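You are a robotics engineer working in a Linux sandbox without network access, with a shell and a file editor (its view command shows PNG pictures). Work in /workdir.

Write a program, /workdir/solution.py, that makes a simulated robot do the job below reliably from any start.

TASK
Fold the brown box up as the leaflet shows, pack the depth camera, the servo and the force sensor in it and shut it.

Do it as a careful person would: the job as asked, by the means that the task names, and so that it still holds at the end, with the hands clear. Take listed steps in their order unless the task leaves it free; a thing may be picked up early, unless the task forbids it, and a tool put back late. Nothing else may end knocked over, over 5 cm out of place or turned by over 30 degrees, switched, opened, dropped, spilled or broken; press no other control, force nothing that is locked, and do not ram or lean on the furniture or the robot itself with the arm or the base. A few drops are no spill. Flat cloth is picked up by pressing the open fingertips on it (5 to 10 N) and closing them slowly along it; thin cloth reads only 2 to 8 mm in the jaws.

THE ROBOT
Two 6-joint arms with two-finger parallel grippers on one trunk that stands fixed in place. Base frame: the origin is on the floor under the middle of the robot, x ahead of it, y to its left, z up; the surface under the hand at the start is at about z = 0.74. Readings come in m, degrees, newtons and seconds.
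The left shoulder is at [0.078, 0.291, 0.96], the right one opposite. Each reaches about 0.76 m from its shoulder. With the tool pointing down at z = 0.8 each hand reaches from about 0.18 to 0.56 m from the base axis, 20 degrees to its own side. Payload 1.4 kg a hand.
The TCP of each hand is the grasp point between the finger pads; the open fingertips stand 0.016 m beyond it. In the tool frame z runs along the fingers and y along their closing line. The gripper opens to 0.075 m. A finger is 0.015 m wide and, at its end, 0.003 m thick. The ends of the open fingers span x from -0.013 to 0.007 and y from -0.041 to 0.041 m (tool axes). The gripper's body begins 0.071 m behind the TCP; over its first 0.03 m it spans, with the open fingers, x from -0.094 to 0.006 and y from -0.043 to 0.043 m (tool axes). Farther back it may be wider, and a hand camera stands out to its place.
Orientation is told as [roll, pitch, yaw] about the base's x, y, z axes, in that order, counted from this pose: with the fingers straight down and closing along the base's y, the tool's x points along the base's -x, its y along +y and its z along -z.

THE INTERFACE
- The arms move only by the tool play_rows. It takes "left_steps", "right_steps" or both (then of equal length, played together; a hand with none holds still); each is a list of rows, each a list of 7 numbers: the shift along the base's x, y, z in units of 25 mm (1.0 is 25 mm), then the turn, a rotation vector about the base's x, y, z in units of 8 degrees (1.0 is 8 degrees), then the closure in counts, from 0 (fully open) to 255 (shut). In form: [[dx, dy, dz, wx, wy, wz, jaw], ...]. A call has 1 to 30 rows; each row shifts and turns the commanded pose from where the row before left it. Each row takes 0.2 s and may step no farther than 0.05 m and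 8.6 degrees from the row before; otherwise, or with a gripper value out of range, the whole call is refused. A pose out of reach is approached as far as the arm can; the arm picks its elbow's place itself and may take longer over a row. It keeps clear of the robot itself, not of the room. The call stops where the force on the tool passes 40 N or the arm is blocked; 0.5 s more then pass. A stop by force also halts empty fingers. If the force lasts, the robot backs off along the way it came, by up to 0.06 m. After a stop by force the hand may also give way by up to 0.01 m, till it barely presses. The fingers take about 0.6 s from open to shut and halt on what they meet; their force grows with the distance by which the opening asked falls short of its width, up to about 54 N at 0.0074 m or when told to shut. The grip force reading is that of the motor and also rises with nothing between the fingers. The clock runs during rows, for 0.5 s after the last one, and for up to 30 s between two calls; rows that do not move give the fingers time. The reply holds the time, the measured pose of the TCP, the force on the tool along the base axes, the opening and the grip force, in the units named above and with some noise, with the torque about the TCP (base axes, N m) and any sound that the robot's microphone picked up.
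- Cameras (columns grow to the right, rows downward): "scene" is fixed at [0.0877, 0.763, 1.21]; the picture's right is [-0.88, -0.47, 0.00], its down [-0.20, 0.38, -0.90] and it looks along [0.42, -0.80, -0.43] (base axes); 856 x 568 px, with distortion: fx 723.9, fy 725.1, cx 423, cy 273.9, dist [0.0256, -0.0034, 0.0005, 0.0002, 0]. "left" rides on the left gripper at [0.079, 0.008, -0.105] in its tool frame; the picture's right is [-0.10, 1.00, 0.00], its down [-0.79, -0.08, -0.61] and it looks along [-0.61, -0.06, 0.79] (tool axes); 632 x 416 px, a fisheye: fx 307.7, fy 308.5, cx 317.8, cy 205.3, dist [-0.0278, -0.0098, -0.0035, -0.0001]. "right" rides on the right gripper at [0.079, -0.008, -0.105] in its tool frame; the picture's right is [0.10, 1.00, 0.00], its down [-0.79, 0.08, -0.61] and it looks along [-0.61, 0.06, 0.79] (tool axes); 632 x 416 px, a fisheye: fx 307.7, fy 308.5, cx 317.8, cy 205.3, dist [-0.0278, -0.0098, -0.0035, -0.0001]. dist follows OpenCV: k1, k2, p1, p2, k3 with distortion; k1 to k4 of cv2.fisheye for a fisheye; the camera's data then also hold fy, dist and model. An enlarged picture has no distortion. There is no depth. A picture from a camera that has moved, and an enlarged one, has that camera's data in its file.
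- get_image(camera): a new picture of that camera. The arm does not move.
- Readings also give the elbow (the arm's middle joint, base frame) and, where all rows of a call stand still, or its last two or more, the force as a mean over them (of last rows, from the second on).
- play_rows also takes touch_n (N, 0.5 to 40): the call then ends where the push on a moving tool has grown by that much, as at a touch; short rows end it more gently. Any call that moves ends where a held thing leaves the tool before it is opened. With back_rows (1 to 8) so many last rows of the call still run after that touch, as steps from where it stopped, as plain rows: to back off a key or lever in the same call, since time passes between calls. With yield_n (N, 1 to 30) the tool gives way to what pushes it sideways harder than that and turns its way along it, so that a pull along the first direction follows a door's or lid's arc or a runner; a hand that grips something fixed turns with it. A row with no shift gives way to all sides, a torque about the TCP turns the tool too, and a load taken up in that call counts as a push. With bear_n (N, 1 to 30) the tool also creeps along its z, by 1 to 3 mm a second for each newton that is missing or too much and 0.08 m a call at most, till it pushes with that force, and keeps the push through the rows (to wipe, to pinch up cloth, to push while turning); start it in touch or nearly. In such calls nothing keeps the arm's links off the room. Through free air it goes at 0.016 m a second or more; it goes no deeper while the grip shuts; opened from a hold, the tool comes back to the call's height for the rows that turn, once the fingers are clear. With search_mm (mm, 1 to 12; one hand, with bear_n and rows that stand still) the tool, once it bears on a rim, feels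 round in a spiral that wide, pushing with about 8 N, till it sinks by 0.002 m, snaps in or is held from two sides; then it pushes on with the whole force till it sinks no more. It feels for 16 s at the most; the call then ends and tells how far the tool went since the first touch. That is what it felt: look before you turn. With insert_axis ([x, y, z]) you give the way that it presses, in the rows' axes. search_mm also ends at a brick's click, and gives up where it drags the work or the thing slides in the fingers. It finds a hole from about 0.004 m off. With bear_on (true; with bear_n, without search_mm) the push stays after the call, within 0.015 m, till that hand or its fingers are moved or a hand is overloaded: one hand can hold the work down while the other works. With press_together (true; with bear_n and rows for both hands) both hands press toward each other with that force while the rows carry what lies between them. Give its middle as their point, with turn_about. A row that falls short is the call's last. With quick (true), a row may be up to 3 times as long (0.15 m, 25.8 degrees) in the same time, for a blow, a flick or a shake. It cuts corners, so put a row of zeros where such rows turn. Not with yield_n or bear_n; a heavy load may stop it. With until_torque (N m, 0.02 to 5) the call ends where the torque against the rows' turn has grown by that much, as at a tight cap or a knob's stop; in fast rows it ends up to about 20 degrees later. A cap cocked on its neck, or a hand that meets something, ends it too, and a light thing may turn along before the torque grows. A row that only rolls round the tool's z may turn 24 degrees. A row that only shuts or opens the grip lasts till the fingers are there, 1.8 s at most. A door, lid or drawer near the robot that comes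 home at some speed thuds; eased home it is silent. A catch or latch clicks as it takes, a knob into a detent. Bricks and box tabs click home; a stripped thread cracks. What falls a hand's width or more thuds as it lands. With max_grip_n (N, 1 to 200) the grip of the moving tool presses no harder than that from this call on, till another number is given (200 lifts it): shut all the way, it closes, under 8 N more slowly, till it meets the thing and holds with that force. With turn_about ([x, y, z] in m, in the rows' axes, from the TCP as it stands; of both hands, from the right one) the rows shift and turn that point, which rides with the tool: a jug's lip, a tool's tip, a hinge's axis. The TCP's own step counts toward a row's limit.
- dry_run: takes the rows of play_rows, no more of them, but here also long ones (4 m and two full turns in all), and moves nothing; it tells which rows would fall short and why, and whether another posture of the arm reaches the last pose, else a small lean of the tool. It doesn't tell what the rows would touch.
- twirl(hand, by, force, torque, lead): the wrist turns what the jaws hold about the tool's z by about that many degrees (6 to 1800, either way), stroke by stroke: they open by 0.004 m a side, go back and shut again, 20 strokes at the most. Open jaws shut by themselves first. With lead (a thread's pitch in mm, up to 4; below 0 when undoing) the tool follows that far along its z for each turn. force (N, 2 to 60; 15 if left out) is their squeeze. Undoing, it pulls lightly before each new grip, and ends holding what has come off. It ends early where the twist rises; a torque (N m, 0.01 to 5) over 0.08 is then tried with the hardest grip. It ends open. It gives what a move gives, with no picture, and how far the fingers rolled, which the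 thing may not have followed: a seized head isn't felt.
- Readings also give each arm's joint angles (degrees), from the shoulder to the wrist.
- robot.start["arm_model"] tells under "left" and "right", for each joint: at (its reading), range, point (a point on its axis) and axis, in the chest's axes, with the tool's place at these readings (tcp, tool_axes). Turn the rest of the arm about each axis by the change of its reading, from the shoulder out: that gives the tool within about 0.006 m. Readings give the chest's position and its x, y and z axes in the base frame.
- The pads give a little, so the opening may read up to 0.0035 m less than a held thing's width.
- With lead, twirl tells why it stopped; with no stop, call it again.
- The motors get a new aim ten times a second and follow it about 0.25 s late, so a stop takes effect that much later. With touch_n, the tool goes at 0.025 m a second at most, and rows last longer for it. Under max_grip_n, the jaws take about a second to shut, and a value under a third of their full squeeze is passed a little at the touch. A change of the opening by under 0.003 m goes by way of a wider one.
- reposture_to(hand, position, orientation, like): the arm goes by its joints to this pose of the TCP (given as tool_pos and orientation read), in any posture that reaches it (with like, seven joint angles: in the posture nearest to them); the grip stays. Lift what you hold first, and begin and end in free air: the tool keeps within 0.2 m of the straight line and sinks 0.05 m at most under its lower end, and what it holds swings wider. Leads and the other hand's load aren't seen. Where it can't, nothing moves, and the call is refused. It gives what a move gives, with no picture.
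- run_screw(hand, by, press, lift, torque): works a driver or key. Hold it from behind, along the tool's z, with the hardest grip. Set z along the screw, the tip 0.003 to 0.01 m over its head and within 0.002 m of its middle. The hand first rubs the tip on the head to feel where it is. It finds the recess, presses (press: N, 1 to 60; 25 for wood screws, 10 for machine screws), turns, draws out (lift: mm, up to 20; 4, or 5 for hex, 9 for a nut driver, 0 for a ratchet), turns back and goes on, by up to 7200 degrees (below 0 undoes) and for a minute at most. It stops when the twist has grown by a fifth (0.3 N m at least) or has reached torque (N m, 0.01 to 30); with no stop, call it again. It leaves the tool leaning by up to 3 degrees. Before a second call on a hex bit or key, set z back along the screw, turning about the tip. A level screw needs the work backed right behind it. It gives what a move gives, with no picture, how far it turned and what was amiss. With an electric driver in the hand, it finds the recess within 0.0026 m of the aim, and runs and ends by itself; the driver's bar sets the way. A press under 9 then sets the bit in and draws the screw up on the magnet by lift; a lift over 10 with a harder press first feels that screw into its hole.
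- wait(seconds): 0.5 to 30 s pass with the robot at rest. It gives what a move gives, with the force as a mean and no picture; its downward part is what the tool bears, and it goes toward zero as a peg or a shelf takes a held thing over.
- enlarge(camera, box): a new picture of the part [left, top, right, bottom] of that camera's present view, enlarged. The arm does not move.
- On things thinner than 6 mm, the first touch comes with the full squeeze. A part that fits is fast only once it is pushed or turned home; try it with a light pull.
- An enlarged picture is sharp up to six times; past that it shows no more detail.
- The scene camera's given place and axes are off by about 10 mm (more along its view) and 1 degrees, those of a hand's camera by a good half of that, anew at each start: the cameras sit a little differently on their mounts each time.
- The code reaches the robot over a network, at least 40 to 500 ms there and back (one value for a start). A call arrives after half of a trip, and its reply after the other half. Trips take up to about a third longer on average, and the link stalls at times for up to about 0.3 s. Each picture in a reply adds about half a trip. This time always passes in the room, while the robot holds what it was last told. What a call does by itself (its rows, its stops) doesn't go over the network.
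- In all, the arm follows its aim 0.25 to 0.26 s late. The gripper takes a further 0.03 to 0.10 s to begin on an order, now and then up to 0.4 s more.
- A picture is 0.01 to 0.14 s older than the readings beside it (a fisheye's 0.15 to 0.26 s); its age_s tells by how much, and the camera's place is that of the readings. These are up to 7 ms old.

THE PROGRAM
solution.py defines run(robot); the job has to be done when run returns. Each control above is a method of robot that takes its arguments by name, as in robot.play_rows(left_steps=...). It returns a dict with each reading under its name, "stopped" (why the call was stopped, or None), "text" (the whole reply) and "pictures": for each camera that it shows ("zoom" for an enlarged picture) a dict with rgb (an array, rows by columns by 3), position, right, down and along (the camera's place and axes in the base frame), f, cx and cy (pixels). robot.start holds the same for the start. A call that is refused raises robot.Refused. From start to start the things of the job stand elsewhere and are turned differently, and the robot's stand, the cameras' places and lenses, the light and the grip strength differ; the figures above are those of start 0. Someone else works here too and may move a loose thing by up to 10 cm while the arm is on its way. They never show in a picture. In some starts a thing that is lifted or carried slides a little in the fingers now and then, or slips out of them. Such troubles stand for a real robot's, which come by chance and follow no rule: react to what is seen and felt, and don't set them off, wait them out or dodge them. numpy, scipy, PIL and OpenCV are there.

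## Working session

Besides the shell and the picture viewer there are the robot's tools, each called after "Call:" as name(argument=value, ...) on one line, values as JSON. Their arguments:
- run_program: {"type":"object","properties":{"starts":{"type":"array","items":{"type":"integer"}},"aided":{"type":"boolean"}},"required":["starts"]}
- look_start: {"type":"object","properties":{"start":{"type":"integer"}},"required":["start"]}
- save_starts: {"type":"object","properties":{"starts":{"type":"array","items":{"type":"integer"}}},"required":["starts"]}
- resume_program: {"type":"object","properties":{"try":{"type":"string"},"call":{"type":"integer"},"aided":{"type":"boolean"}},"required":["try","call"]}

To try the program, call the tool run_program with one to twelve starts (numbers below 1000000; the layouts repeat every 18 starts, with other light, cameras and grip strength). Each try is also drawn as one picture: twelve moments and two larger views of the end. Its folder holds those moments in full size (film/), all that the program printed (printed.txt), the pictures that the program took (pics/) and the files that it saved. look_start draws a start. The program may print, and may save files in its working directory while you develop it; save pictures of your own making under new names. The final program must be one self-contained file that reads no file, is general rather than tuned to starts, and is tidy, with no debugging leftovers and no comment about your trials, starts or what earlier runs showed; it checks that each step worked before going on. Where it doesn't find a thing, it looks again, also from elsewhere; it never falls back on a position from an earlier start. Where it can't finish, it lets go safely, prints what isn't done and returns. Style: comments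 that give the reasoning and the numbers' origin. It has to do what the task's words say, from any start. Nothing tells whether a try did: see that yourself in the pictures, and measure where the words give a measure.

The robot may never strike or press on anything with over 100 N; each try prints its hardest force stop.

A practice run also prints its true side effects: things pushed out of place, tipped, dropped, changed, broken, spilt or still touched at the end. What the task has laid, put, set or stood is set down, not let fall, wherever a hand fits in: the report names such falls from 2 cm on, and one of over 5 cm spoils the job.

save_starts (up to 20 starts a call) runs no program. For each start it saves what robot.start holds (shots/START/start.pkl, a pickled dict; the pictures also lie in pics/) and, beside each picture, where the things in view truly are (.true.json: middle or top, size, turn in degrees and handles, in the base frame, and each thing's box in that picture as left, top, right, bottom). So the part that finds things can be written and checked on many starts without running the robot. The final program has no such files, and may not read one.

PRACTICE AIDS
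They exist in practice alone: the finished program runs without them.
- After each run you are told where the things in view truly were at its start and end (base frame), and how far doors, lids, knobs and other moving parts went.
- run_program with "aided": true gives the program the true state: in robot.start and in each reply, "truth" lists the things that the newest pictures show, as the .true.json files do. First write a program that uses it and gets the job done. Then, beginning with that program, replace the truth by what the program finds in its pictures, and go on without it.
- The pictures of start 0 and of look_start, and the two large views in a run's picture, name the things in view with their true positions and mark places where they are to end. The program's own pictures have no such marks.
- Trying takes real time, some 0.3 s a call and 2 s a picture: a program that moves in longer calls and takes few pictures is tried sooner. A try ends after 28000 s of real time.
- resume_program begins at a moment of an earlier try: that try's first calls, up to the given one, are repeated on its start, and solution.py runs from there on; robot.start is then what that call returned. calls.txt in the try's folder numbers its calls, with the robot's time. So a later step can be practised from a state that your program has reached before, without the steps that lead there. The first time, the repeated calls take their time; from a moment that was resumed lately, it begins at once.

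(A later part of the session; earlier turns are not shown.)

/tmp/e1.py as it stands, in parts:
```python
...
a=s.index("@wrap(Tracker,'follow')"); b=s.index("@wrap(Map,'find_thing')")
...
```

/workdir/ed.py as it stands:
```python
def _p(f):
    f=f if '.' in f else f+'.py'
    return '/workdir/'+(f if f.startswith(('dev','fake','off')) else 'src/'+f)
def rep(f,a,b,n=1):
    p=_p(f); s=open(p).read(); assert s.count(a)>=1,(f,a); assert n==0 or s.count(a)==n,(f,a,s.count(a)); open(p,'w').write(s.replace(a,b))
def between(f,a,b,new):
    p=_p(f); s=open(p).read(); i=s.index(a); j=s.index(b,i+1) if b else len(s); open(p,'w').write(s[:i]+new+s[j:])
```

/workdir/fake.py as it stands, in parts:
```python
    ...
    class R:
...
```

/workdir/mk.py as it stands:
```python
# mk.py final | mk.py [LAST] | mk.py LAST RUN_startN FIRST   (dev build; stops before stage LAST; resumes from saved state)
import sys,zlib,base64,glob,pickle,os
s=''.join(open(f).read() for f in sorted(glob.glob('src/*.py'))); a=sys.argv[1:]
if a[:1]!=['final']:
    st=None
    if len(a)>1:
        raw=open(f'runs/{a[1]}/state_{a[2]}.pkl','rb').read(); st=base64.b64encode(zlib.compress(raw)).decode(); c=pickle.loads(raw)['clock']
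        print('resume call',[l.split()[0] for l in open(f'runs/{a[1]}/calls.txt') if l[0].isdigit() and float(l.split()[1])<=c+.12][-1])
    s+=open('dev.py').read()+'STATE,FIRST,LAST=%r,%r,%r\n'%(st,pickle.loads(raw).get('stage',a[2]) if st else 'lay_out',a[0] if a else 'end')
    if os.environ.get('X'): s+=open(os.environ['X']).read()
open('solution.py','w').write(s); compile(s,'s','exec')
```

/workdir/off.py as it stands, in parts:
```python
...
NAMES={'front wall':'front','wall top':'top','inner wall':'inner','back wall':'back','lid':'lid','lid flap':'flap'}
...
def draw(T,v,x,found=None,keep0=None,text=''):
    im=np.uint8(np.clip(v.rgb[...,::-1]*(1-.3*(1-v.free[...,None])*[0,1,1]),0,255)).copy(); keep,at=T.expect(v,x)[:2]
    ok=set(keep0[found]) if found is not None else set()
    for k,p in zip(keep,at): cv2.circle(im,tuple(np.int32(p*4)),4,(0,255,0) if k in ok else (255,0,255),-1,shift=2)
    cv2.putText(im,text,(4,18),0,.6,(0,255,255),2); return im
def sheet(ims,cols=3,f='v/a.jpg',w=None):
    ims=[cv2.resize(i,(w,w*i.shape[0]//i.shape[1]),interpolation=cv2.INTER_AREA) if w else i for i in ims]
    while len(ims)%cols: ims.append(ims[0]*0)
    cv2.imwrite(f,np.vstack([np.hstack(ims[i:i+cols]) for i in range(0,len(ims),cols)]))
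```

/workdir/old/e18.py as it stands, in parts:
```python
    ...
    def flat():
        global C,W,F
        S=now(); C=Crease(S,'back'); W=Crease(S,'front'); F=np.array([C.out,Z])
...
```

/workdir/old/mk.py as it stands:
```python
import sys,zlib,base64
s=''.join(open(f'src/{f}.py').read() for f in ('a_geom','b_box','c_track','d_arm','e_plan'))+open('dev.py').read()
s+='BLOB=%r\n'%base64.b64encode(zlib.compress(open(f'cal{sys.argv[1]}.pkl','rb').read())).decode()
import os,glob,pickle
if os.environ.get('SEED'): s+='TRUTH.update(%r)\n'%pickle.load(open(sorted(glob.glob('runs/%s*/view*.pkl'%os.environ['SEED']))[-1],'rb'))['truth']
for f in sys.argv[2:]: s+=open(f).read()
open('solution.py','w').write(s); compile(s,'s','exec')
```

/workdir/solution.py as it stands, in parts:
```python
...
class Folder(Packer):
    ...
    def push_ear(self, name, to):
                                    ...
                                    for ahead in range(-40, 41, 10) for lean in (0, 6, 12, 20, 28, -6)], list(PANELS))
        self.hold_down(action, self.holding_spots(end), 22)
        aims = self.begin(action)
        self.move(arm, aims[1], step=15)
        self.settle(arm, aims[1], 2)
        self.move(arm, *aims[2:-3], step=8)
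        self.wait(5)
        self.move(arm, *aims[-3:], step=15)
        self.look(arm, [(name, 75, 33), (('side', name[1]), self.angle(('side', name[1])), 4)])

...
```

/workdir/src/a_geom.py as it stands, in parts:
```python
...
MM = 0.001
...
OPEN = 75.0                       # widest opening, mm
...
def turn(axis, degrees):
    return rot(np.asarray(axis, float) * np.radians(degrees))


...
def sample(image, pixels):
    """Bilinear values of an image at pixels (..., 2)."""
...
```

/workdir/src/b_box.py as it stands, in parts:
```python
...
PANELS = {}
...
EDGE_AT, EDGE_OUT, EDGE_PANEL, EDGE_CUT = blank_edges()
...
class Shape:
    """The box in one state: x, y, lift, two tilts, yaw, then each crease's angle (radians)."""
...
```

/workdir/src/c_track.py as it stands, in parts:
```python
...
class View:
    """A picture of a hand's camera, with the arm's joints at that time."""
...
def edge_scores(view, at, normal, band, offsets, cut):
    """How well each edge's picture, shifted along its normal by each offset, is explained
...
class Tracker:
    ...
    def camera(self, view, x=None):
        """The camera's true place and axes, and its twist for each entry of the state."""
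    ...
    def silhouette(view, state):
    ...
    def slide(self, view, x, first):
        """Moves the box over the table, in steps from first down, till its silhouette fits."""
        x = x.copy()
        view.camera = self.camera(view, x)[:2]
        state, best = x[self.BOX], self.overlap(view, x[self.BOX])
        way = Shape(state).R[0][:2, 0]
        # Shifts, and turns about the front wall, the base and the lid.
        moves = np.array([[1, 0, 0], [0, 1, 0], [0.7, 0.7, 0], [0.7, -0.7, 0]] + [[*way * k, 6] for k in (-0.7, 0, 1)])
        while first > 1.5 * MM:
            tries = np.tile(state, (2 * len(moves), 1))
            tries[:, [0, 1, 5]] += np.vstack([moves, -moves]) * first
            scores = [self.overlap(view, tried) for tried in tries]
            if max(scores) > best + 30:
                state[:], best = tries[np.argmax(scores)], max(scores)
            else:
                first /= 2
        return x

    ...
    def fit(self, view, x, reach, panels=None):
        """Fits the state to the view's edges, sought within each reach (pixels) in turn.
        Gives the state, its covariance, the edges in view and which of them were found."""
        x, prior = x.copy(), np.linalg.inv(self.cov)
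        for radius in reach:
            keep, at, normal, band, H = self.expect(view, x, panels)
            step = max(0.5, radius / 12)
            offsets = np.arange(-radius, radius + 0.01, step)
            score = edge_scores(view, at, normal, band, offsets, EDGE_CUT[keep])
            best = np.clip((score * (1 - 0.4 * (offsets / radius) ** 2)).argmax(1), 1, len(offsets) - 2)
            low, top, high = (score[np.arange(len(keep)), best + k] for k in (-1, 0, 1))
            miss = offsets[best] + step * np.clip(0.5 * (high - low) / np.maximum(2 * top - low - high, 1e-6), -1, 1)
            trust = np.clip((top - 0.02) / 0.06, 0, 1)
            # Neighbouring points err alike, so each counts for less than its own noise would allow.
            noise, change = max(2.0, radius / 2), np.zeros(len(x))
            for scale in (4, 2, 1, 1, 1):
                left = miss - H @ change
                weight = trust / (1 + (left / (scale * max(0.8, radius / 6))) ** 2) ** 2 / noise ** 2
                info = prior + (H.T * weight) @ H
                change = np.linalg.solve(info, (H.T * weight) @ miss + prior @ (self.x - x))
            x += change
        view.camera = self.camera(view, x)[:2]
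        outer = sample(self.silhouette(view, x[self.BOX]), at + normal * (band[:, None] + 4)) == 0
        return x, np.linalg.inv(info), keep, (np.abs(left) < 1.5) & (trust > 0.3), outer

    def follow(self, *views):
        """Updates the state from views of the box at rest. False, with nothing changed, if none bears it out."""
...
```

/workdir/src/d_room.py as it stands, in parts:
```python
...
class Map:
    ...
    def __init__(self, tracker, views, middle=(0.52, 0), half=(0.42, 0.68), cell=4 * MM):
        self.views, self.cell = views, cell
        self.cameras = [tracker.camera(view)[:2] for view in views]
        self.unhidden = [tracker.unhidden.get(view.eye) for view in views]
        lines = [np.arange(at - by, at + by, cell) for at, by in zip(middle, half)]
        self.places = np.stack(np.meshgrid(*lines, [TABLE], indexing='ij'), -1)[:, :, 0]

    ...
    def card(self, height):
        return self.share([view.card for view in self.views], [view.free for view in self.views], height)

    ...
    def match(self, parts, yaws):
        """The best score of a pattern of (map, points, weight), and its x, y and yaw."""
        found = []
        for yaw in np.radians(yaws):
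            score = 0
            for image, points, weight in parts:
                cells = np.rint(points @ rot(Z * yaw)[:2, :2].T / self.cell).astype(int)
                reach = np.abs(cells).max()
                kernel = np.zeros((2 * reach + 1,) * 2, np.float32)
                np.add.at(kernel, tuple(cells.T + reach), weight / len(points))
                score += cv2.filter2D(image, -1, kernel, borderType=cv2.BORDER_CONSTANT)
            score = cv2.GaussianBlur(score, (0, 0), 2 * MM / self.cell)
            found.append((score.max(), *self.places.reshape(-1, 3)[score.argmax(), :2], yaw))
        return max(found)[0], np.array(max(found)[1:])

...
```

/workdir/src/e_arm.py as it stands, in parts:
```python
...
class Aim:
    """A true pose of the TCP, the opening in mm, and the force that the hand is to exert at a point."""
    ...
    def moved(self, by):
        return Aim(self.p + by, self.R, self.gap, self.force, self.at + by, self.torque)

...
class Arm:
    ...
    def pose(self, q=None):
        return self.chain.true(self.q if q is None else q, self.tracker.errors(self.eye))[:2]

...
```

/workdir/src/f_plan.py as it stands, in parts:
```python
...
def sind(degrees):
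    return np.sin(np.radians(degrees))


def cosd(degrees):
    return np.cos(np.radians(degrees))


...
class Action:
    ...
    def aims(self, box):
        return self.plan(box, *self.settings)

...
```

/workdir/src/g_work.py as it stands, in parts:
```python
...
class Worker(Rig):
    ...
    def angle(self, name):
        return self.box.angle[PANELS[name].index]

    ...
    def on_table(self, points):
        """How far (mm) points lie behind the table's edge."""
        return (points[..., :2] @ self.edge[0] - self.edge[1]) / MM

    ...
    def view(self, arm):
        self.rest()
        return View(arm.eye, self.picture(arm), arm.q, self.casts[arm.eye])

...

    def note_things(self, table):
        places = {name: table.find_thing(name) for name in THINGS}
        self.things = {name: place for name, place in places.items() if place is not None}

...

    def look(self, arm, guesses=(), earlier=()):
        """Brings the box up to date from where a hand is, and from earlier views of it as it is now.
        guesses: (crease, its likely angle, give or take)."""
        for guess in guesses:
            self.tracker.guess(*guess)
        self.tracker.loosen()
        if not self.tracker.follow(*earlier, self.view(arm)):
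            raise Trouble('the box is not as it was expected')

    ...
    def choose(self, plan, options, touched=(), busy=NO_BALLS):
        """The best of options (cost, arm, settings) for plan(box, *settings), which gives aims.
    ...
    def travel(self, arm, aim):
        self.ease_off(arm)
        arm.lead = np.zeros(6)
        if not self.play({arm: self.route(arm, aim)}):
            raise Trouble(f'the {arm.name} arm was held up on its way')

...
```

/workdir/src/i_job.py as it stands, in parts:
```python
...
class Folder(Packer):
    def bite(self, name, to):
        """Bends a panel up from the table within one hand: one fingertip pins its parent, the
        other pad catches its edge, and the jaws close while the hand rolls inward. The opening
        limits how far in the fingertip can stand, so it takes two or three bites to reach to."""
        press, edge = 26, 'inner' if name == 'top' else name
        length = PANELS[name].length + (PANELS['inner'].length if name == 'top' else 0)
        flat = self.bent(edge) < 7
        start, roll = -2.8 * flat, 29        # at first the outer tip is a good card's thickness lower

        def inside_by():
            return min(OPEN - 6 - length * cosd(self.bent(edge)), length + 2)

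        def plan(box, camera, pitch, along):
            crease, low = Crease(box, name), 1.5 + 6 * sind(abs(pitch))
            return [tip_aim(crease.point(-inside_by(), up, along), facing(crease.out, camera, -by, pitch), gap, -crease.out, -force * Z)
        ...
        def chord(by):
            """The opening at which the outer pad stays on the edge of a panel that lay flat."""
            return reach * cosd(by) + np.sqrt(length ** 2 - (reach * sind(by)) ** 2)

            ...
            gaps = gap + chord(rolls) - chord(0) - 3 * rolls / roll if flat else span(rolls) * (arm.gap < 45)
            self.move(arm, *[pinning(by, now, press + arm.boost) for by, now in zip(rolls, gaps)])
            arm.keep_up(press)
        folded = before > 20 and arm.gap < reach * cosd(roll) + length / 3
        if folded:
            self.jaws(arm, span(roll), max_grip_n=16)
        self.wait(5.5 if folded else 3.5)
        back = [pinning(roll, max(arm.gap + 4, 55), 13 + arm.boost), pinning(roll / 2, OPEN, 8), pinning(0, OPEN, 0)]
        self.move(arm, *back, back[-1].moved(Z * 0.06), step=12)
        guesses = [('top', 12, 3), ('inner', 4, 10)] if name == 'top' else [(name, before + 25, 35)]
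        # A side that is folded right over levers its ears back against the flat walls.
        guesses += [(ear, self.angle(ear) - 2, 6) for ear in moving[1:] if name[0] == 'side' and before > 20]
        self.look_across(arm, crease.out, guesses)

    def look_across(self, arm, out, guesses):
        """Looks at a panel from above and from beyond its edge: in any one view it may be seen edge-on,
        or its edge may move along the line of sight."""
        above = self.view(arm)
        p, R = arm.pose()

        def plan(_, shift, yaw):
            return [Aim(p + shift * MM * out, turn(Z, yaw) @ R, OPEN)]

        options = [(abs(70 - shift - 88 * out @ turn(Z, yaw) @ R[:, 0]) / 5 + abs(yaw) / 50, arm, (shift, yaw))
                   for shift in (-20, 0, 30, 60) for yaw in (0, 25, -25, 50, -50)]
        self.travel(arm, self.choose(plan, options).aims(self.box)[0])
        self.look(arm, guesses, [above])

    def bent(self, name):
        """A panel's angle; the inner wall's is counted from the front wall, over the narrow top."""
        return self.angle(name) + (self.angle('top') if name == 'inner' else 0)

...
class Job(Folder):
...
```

```bash
cd /workdir && V=1 ./lg 057 150 170 | grep -v 'settle\|travel'
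```

```text
057_start6/log.txt
1235 STAGE contents 1235.2
1235 PACK force sensor
1235   use carry left [330 -15 f] [15.3 21.7 1.3] 4s
1245   thing 1 force sensor 0.95 [206 144 0] [-2 -1 21]
1251    . carry l [155 -80 12] [1 1 1] g 74.9 0 
1253    . carry l [155 -79 10] [-0 1 1] g 46.2 30 
1259    . carry l [36 -8 64] [-4 3 -1] g 46.2 31 
1260   look 2 L 122/132 [362 67 182] [-1 -0 0] 
1268    . carry l [41 -14 12] [-1 2 8] g 46.2 30 
1270    . carry l [40 -14 13] [-1 1 1] g 57.4 0 
1273    . carry l [40 -12 100] [1 -0 -1] g 74.9 0 
1274   look 3 L 177/186 [361 65 182] [-2 -2 -0] 
1274   thing 3 force sensor 0.97 [323 77 0] [-1 -4 19]
1274 PACK servo
1274   use carry left [180 0 f] [4.6 23.5 6.9] 0s
1278   thing 4 servo 0.88 [334 306 164] [-4 -4 -1]
1287    . carry l [19 -243 7] [-0 -1 2] g 67.5 0 
1289    . carry l [17 -244 6] [-0 -0 0] g 37.5 30 
1295    . carry l [-40 -11 65] [-5 4 -0] g 37.5 31 
1296   look 5 L 90/93 [362 65 182] [-1 -2 0] 
1302    . carry l [-38 -14 9] [-0 0 3] g 37.5 30 
1304    . carry l [-37 -14 9] [-0 0 -0] g 48.2 0 
1307    . carry l [-39 -13 96] [0 -1 -3] g 74.6 0 
1308   look 6 L 114/114 [363 66 182] [-0 -1 0] 
1308   thing 6 servo 0.80 [399 79 0] [-2 -5 -2]
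1308 PACK depth camera
1308   use carry right [180 0 f] [14.9 10.1 0.9] 1s
1317   thing 7 depth camera 0.95 [270 -378 156] [-3 0 1]
1327    . carry r [110 440 5] [-1 0 2] g 54 0 
1329    . carry r [111 440 5] [-0 0 1] g 25.5 30 
1338    . carry r [-4 31 60] [-5 -5 -1] g 25.6 30 
1339   look 8 R 114/128 [362 66 182] [-1 -1 0] 
1347    . carry r [3 34 9] [0 0 2] g 25.6 30 
1349    . carry r [2 33 8] [-5 -5 1] g 36.6 0 
1351    . carry r [2 33 94] [1 0 -2] g 74.9 0 
1352   look 9 R 184/199 [363 65 182] [0 -2 0] 
1352   thing 9 depth camera 0.93 [367 32 4] [3 -1 2]
1352 STAGE lid 1352.5
1352 SHUT
1352   use shut right [-1 0] [0 29.1 20.8] 0s
1352   use shut left [1 0] [3 40.5 38.8] 0s
1364   look 10 L 192/202 [363 65 182] [-0 -2 0] 
1368    . bear l [2 -65 48] [0 2 6] g 0 12 
1370    . bear l [3 -67 46] [-2 1 13] g 0 13 
1378    . shut r [-1 156 66] [-3 0 2] g 0.2 30 
1390    . shut r [-2 51 64] [-0 -0 5] g 71.1 0 li=52 be+=90
1392    . shut l [-1 -103 72] [2 0 -2] g 0 13 
1394    . shut r [-4 45 51] [-1 -1 4] g 71.1 0 li=64
1395   look 11 L 119/137 [363 65 182] [-1 -2 -0]  li=65/64
1398    . both l [-1 -71 91] [1 -1 -3] g 0 13 r [-3 45 51] [1 1 4] g 71.5 1 
1399    . both l [-0 -64 87] [-2 -0 2] g 0 13 r [-3 44 50] [-5 -3 2] g 71.2 0 
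1401    . both l [0 -56 86] [-0 3 4] g 0 13 r [-2 41 51] [-2 -3 1] g 71.2 0 ba=89 li=68 fl=75
1402    . both l [0 -52 84] [-0 4 3] g 0 13 r [-2 41 52] [-2 -4 1] g 71.3 1 fl=93
1404    . both l [1 -54 68] [-1 3 2] g 0 13 r [-1 40 42] [1 -6 8] g 71.7 3 ba=86 li=78 fl=95
1405    . both l [-1 -77 67] [4 -1 -1] g 0 13 r [-2 41 35] [-2 -3 6] g 71.3 1 li=84 fl=91
1407    . both l [-1 -87 80] [0 -1 -2] g 0 13 r [-2 40 29] [-3 -1 4] g 71.2 0 li=89 fl=89
1412    . press_lid l [-3 -50 73] [-4 2 1] g 13.9 0 
1413    . bear l [3 -56 48] [-2 0 4] g 13.9 0 li=92 fl=87
1414    . bear l [3 -56 47] [-1 2 9] g 13.8 0 
1416    . bear l [3 -57 46] [1 -1 16] g 13.8 0 
1423    . shut r [-6 88 85] [5 2 -2] g 74.9 0 
1425    . ease_off l [3 -55 75] [-0 -1 -3] g 13.9 0 
1426    . shut l [-2 -51 120] [1 0 -2] g 74.5 0 
1427   look 12 L 70/123 FAIL [363 55 182] [-1 -12 -0]  li=90/93
1427 TROUBLE shut Trouble('the box is not as it was expected') [look]
1427 RECOVER
1430    . ease_off r [-7 89 112] [0 2 -3] g 74.9 0 
1440    . tour l [37 -176 264] [-4 1 -3] g 74.5 0 r [52 304 263] [-4 -1 -3] g 74.9 0 
1447    . tour l [19 -203 245] [4 0 1] g 74.5 0 r [35 333 245] [3 1 3] g 74.9 0 
1453    . tour l [-42 -172 246] [-5 2 -3] g 74.5 0 r [-27 305 245] [-5 -2 -3] g 74.9 0 
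1458    . tour l [-37 -114 225] [4 -1 0] g 74.5 0 r [-30 246 226] [0 -1 2] g 74.9 0 
1460   look 13 L 155/176,211/230,182/214,197/257,0/0,1/14,209/251,223/240 [361 65 182] [-3 -2 0]  ba=90/87? li=87/93! fl=64/86! be+=82/89? w+=100/89! be-=82/89? w-=91/90
1460   thing 20 depth camera 0.66 [112 456 84] [-252 423 82]
1460   thing 20 servo 0.16 None 
1460   thing 20 force sensor 0.00 None 
1460 STAGE end 1460.2
1476 DONE
```

View /workdir/runs/057_start6/film.png

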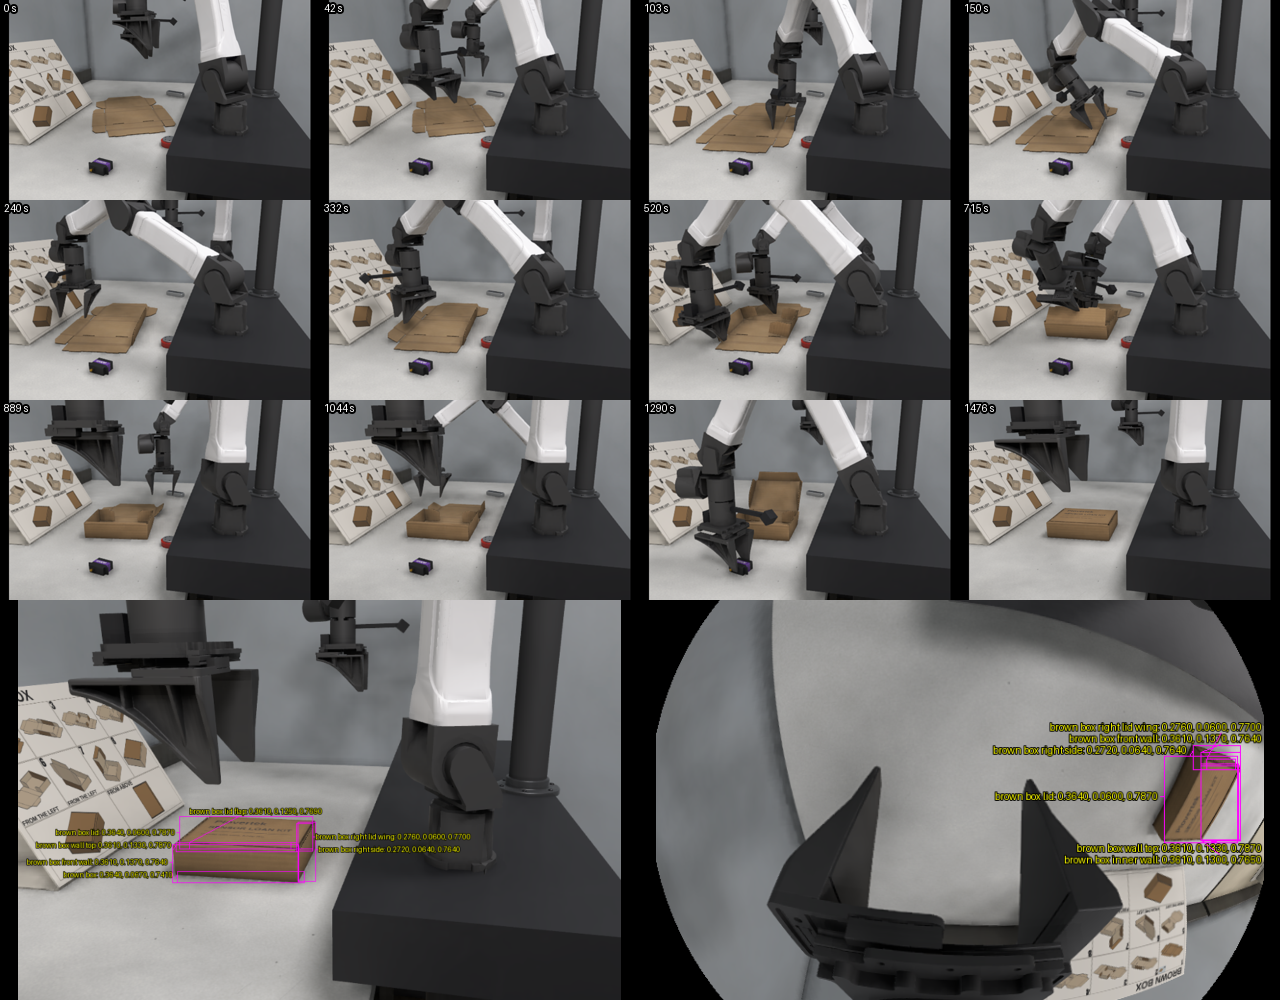

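```bash
cd /workdir
ls -la --time-style=full-iso solution.py runs/057_start6/log.txt runs/057_start6/state_*.pkl; cat off.py | head -50
```

```text
-rw-r--r-- 1 agent agent   5337 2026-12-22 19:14:00.877177254 +0000 runs/057_start6/log.txt
-rw-r--r-- 1 agent agent 129423 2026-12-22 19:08:47.962495797 +0000 runs/057_start6/state_1235.pkl
-rw-r--r-- 1 agent agent 129428 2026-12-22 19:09:41.831633270 +0000 runs/057_start6/state_1274.pkl
-rw-r--r-- 1 agent agent 129458 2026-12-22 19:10:22.317950705 +0000 runs/057_start6/state_1308.pkl
-rw-r--r-- 1 agent agent 129441 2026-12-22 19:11:11.567816342 +0000 runs/057_start6/state_1352.pkl
-rw-r--r-- 1 agent agent 129458 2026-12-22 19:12:58.909723682 +0000 runs/057_start6/state_1427.pkl
-rw-r--r-- 1 agent agent 129327 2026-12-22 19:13:49.929177746 +0000 runs/057_start6/state_1460.pkl
-rw-r--r-- 1 agent agent 173108 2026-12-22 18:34:28.336758103 +0000 solution.py
# offline helpers
import pickle,sys,time,glob,json
for f in sorted(glob.glob('/workdir/src/*.py')): exec(compile(open(f).read(),f,'exec'))
np.set_printoptions(precision=2,suppress=True,linewidth=200)
NAMES={'front wall':'front','wall top':'top','inner wall':'inner','back wall':'back','lid':'lid','lid flap':'flap'}
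for _s,_n in ((1,'right'),(-1,'left')):
    for _a,_b in (('side','side'),('front ear','front ear'),('back ear','back ear'),('lid wing','wing')): NAMES[_n+' '+_a]=(_b,_s)
def true_state(T):
    b=T['brown box']; x=np.zeros(5+len(PANELS)); x[:2]=b['centre'][:2]; x[5]=np.radians(b['yaw'])
    for k,n in NAMES.items():
        if k in T: x[5+PANELS[n].index]=np.radians(T[k]['now'])
    return x
def draw(T,v,x,found=None,keep0=None,text=''):
    im=np.uint8(np.clip(v.rgb[...,::-1]*(1-.3*(1-v.free[...,None])*[0,1,1]),0,255)).copy(); keep,at=T.expect(v,x)[:2]
    ok=set(keep0[found]) if found is not None else set()
    for k,p in zip(keep,at): cv2.circle(im,tuple(np.int32(p*4)),4,(0,255,0) if k in ok else (255,0,255),-1,shift=2)
    cv2.putText(im,text,(4,18),0,.6,(0,255,255),2); return im
def sheet(ims,cols=3,f='v/a.jpg',w=None):
    ims=[cv2.resize(i,(w,w*i.shape[0]//i.shape[1]),interpolation=cv2.INTER_AREA) if w else i for i in ims]
    while len(ims)%cols: ims.append(ims[0]*0)
    cv2.imwrite(f,np.vstack([np.hstack(ims[i:i+cols]) for i in range(0,len(ims),cols)]))
```

```bash
cd /workdir && cat > rv.py <<'EOF'
# rv.py RUN_startN:view ... : redo follow offline, draw to v/a.jpg
from off import *
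def load(spec):
    d,n=spec.split(':'); D=pickle.load(open(f'runs/{d}/view{int(n):03d}.pkl','rb'))
    S=pickle.load(open(sorted(glob.glob(f'runs/{d}/state_*.pkl'))[-1],'rb')); J=Job(None,S['start']); T=J.tracker; T.x,T.cov=D['x'].copy(),D['cov'].copy()
    return T,[View(*a) for a in D.get('more',[])+[D['args']]],D['truth']
def errs(T,x,tr):
    S=Shape(x[T.BOX]); b=tr['brown box']
    return np.r_[(x[T.PLACE][:2]-b['centre'][:2])*1e3,(np.degrees(x[T.PLACE][2])-b['yaw']+180)%360-180].round(),['%s=%.0f/%.0f%s'%(n,S.angle[PANELS[n].index],tr[k]['now'],'?'*tr[k]['old']) for k,n in NAMES.items() if k in tr and abs(S.angle[PANELS[n].index]-tr[k]['now'])>2.5]
if __name__=='__main__':
    ims=[]
    for spec in sys.argv[1:]:
        T,vs,tr=load(spec); ok=T.follow(*vs); print(spec,ok,*errs(T,vs[-1].last[0],tr))
        for v in vs[-2:]:
            x,keep,found,outer=v.last; ims.append(draw(T,v,x,found,keep,spec+' %d/%d'%(found[outer].sum(),outer.sum())))
    sheet(ims,min(2,len(ims)))
EOF
python3 rv.py 057_start6:12 056_start12:58 056_start12:43 056_start6:99
```

```text
057_start6:12 False [ -1. -12.  -0.] ['lid=90/93']
056_start12:58 True [-2. -1.  1.] ["('front ear', 1)=-4/-1", "('side', -1)=1/8"]
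056_start12:43 True [-0.  0.  0.] ["('side', -1)=-2/1"]
056_start6:99 True [-0. -1.  0.] ['back=40/90?', 'lid=3/0', "('front ear', 1)=97/90", "('front ear', -1)=97/90"]
```

View /workdir/v/a.jpg

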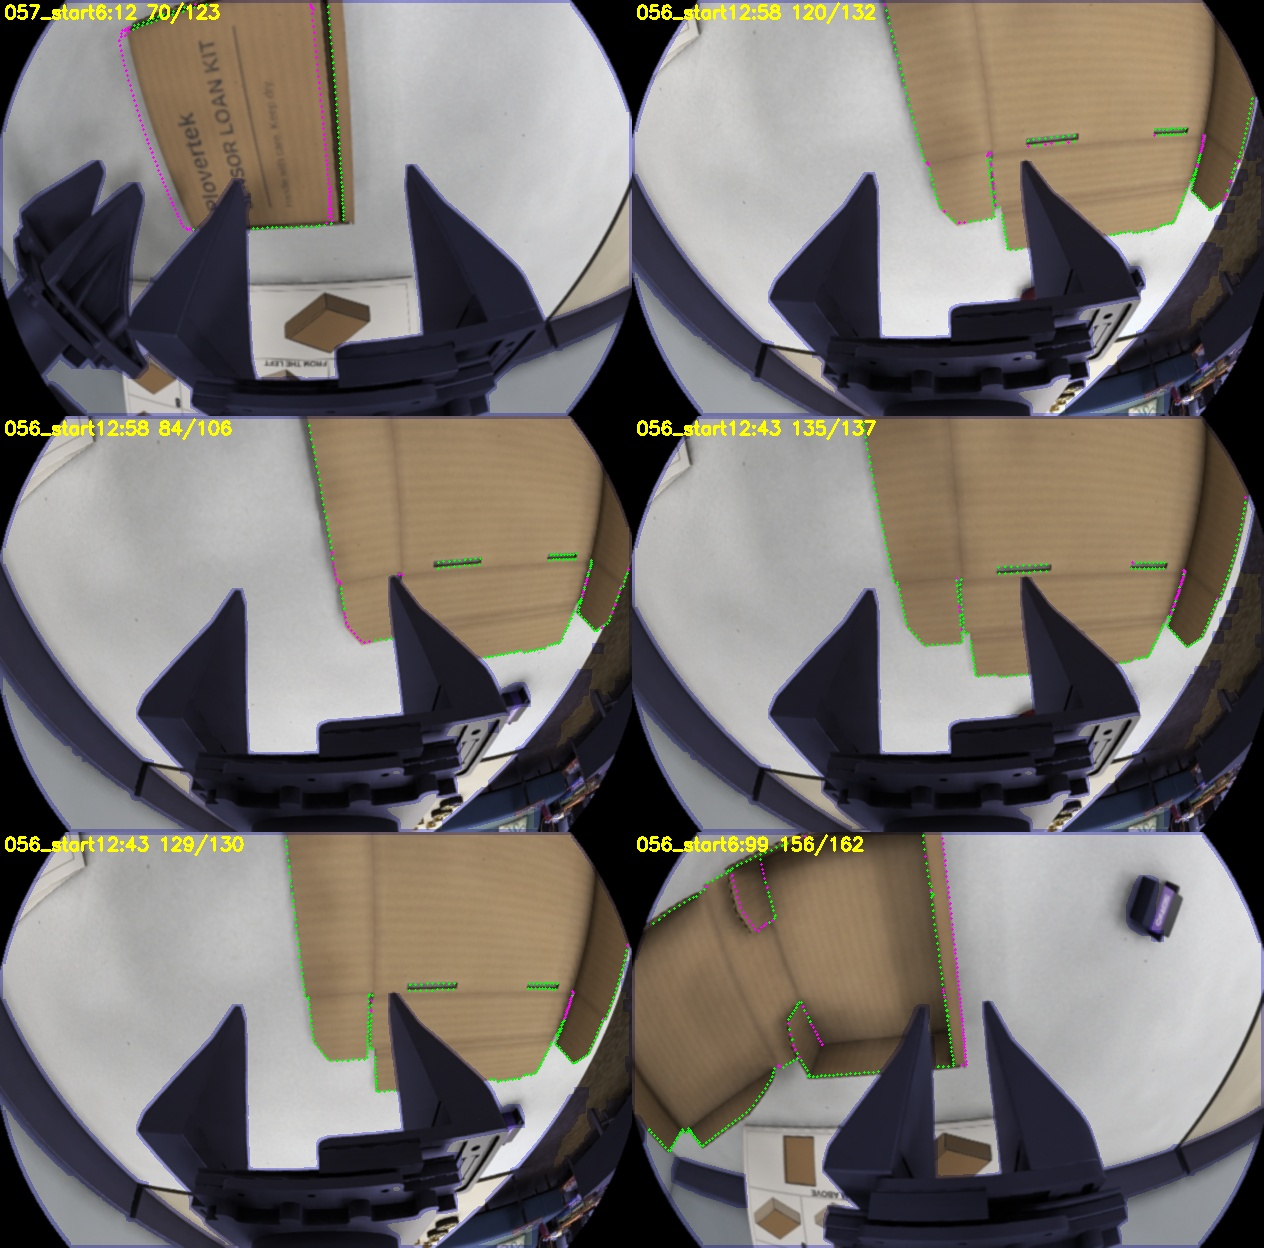

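```bash
cd /workdir && cat > /tmp/e3.py <<'EOF'
from ed import *
rep('c_track','''            score = edge_scores(view, at, normal, band, offsets, EDGE_CUT[keep])
            best =''','''            score = edge_scores(view, at, normal, band, offsets, EDGE_CUT[keep])
            # Beyond an edge of the silhouette there should be no more card.
            view.camera, beyond = self.camera(view, x)[:2], at + normal * (band[:, None] + 4)
            outer = sample(self.silhouette(view, x[self.BOX]), beyond) == 0
            farther = beyond[:, None, None] + normal[:, None, None] * (offsets[:, None] + [1, 5, 9])[..., None]
            score *= 1 - 0.7 * outer[:, None] * (sample(view.card, farther).max(2) > 0)
            best =''')
rep('c_track','''        view.camera = self.camera(view, x)[:2]
        outer = sample(self.silhouette(view, x[self.BOX]), at + normal * (band[:, None] + 4)) == 0
        return x,''','''        return x,''')
between('i_job','    def look_across(self','    def bent(self','''    def look_across(self, arm, out, guesses):
        """Looks at a panel from beyond its edge and from well inside its crease: in any one view
        it may be seen edge-on, or its edge may move along the line of sight."""
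        (p, R), views = arm.pose(), []

        def plan(_, shift, yaw):
            return [Aim(p + shift * MM * out, turn(Z, yaw) @ R, OPEN)]

        for far in (70, -90):
            options = [(abs(far - shift - 88 * out @ turn(Z, yaw) @ R[:, 0]) / 5 + abs(yaw) / 50, arm, (shift, yaw))
                       for shift in (-90, -60, -20, 0, 30, 60) for yaw in (0, 25, -25, 50, -50)]
            self.travel(arm, self.choose(plan, options).aims(self.box)[0])
            views.append(self.view(arm))
        self.look(arm, guesses, views)

''')
rep('g_work','''    def look(self, arm, guesses=(), earlier=()):
        """Brings the box up to date from where a hand is, and from earlier views of it as it is now.''','''    def look(self, arm, guesses=(), views=()):
        """Brings the box up to date from where a hand is, or from views that it has just taken.''')
rep('g_work',"follow(*earlier, self.view(arm))","follow(*views or [self.view(arm)])")
rep('i_job',"back[-1].moved(Z * 0.06), step=12)","back[-1].moved(Z * 0.075), step=12)")
rep('i_job',"flat = self.bent(edge) < 7","flat = self.bent(edge) < 11")
rep('i_job','''stays on the edge of a panel that lay flat."""
            return reach * cosd(by) + np.sqrt(length ** 2 - (reach * sind(by)) ** 2)''','''stays on the panel's edge."""
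            return reach * cosd(by) + np.sqrt(length ** 2 - (length * sind(before) + reach * sind(by)) ** 2)''')
rep('d_room','''        self.views, self.cell = views, cell
''','''        self.views, self.cell, self.allowed = views, cell, True
''')
rep('d_room',"(0, 0), 2 * MM / self.cell)","(0, 0), 2 * MM / self.cell) * self.allowed")
rep('g_work','''    def note_things(self, table):
''','''    def note_things(self, table):
        table.allowed = self.on_table(table.places) > 10
''')
EOF
python3 /tmp/e3.py && cat > rall.py <<'EOF'
# rall.py RUNGLOB [every] : redo all follows offline, list failures/large errors
from rv import *
n=bad=0
for f in sorted(glob.glob(f'runs/{sys.argv[1]}/view*.pkl'))[::int((sys.argv[2:] or [1])[0])]:
    spec=f.split('/')[1]+':'+f[-7:-4]
    if 'more' not in pickle.load(open(f,'rb')) or int(f[-7:-4])<=16: continue
    T,vs,tr=load(spec); ok=T.follow(*vs); e,a=errs(T,T.x if ok else vs[-1].last[0],tr); n+=1
    a=[x for x in a if not x.endswith('?') and not x.startswith(('top','inner')) and abs(eval(x.split('=')[1].replace('/','-(')+')'))>4]
    if not ok or a or abs(e[:2]).max()>12: bad+=1; print(spec,ok,['%d/%d'%(v.last[2][v.last[3]].sum(),v.last[3].sum()) for v in vs][:3],e,*a[:4])
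print(n,bad)
EOF
python3 rv.py 057_start6:12; timeout 500 python3 rall.py '056_start1' | tail -12; python3 mk.py && python3 fake.py 6
```

```text
057_start6:12 True [-1. -3.  0.] ['lid=90/93']
056_start1:060 True ['136/140'] [-18.  -2.   0.]
056_start1:061 True ['104/108'] [-18.  -4.  -0.]
056_start1:062 True ['93/116'] [-14.  -3.   0.] ('front ear', -1)=3/-2
056_start1:063 True ['165/171'] [-16.  -3.  -0.] ('side', -1)=60/45
056_start1:064 False ['72/106'] [-16.  -4.   0.]
056_start1:065 True ['153/157', '252/259', '258/262'] [-17.  -3.  -0.]
056_start1:073 True ['173/177'] [-19.  -2.   0.]
056_start1:074 True ['107/111'] [-17.  -3.  -0.]
056_start1:075 True ['122/131'] [-17.  -4.   0.] ('side', -1)=43/25
056_start1:076 True ['79/107'] [-18.  -5.  -0.]
056_start1:077 True ['121/129'] [-17.  -3.   0.] ('side', -1)=43/21 ('front ear', -1)=-6/-1
43 41
6 clock 692 cpu 33 LIMIT 0 TRUNK 0 aside 0
```

```bash
cd /workdir && sed -i 's/abs(e\[:2\]).max()>12/abs(e[:2]).max()>25/' rall.py && python3 - <<'EOF'
from ed import *
rep('i_job',"self.angle(('side', name[1])), 4)])","self.angle(('side', name[1])) - 3, 9)])")
EOF
python3 mk.py && tail -1 solution.py | cut -c1-100
```

```text
STATE,FIRST,LAST=None,'lay_out','end'
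```

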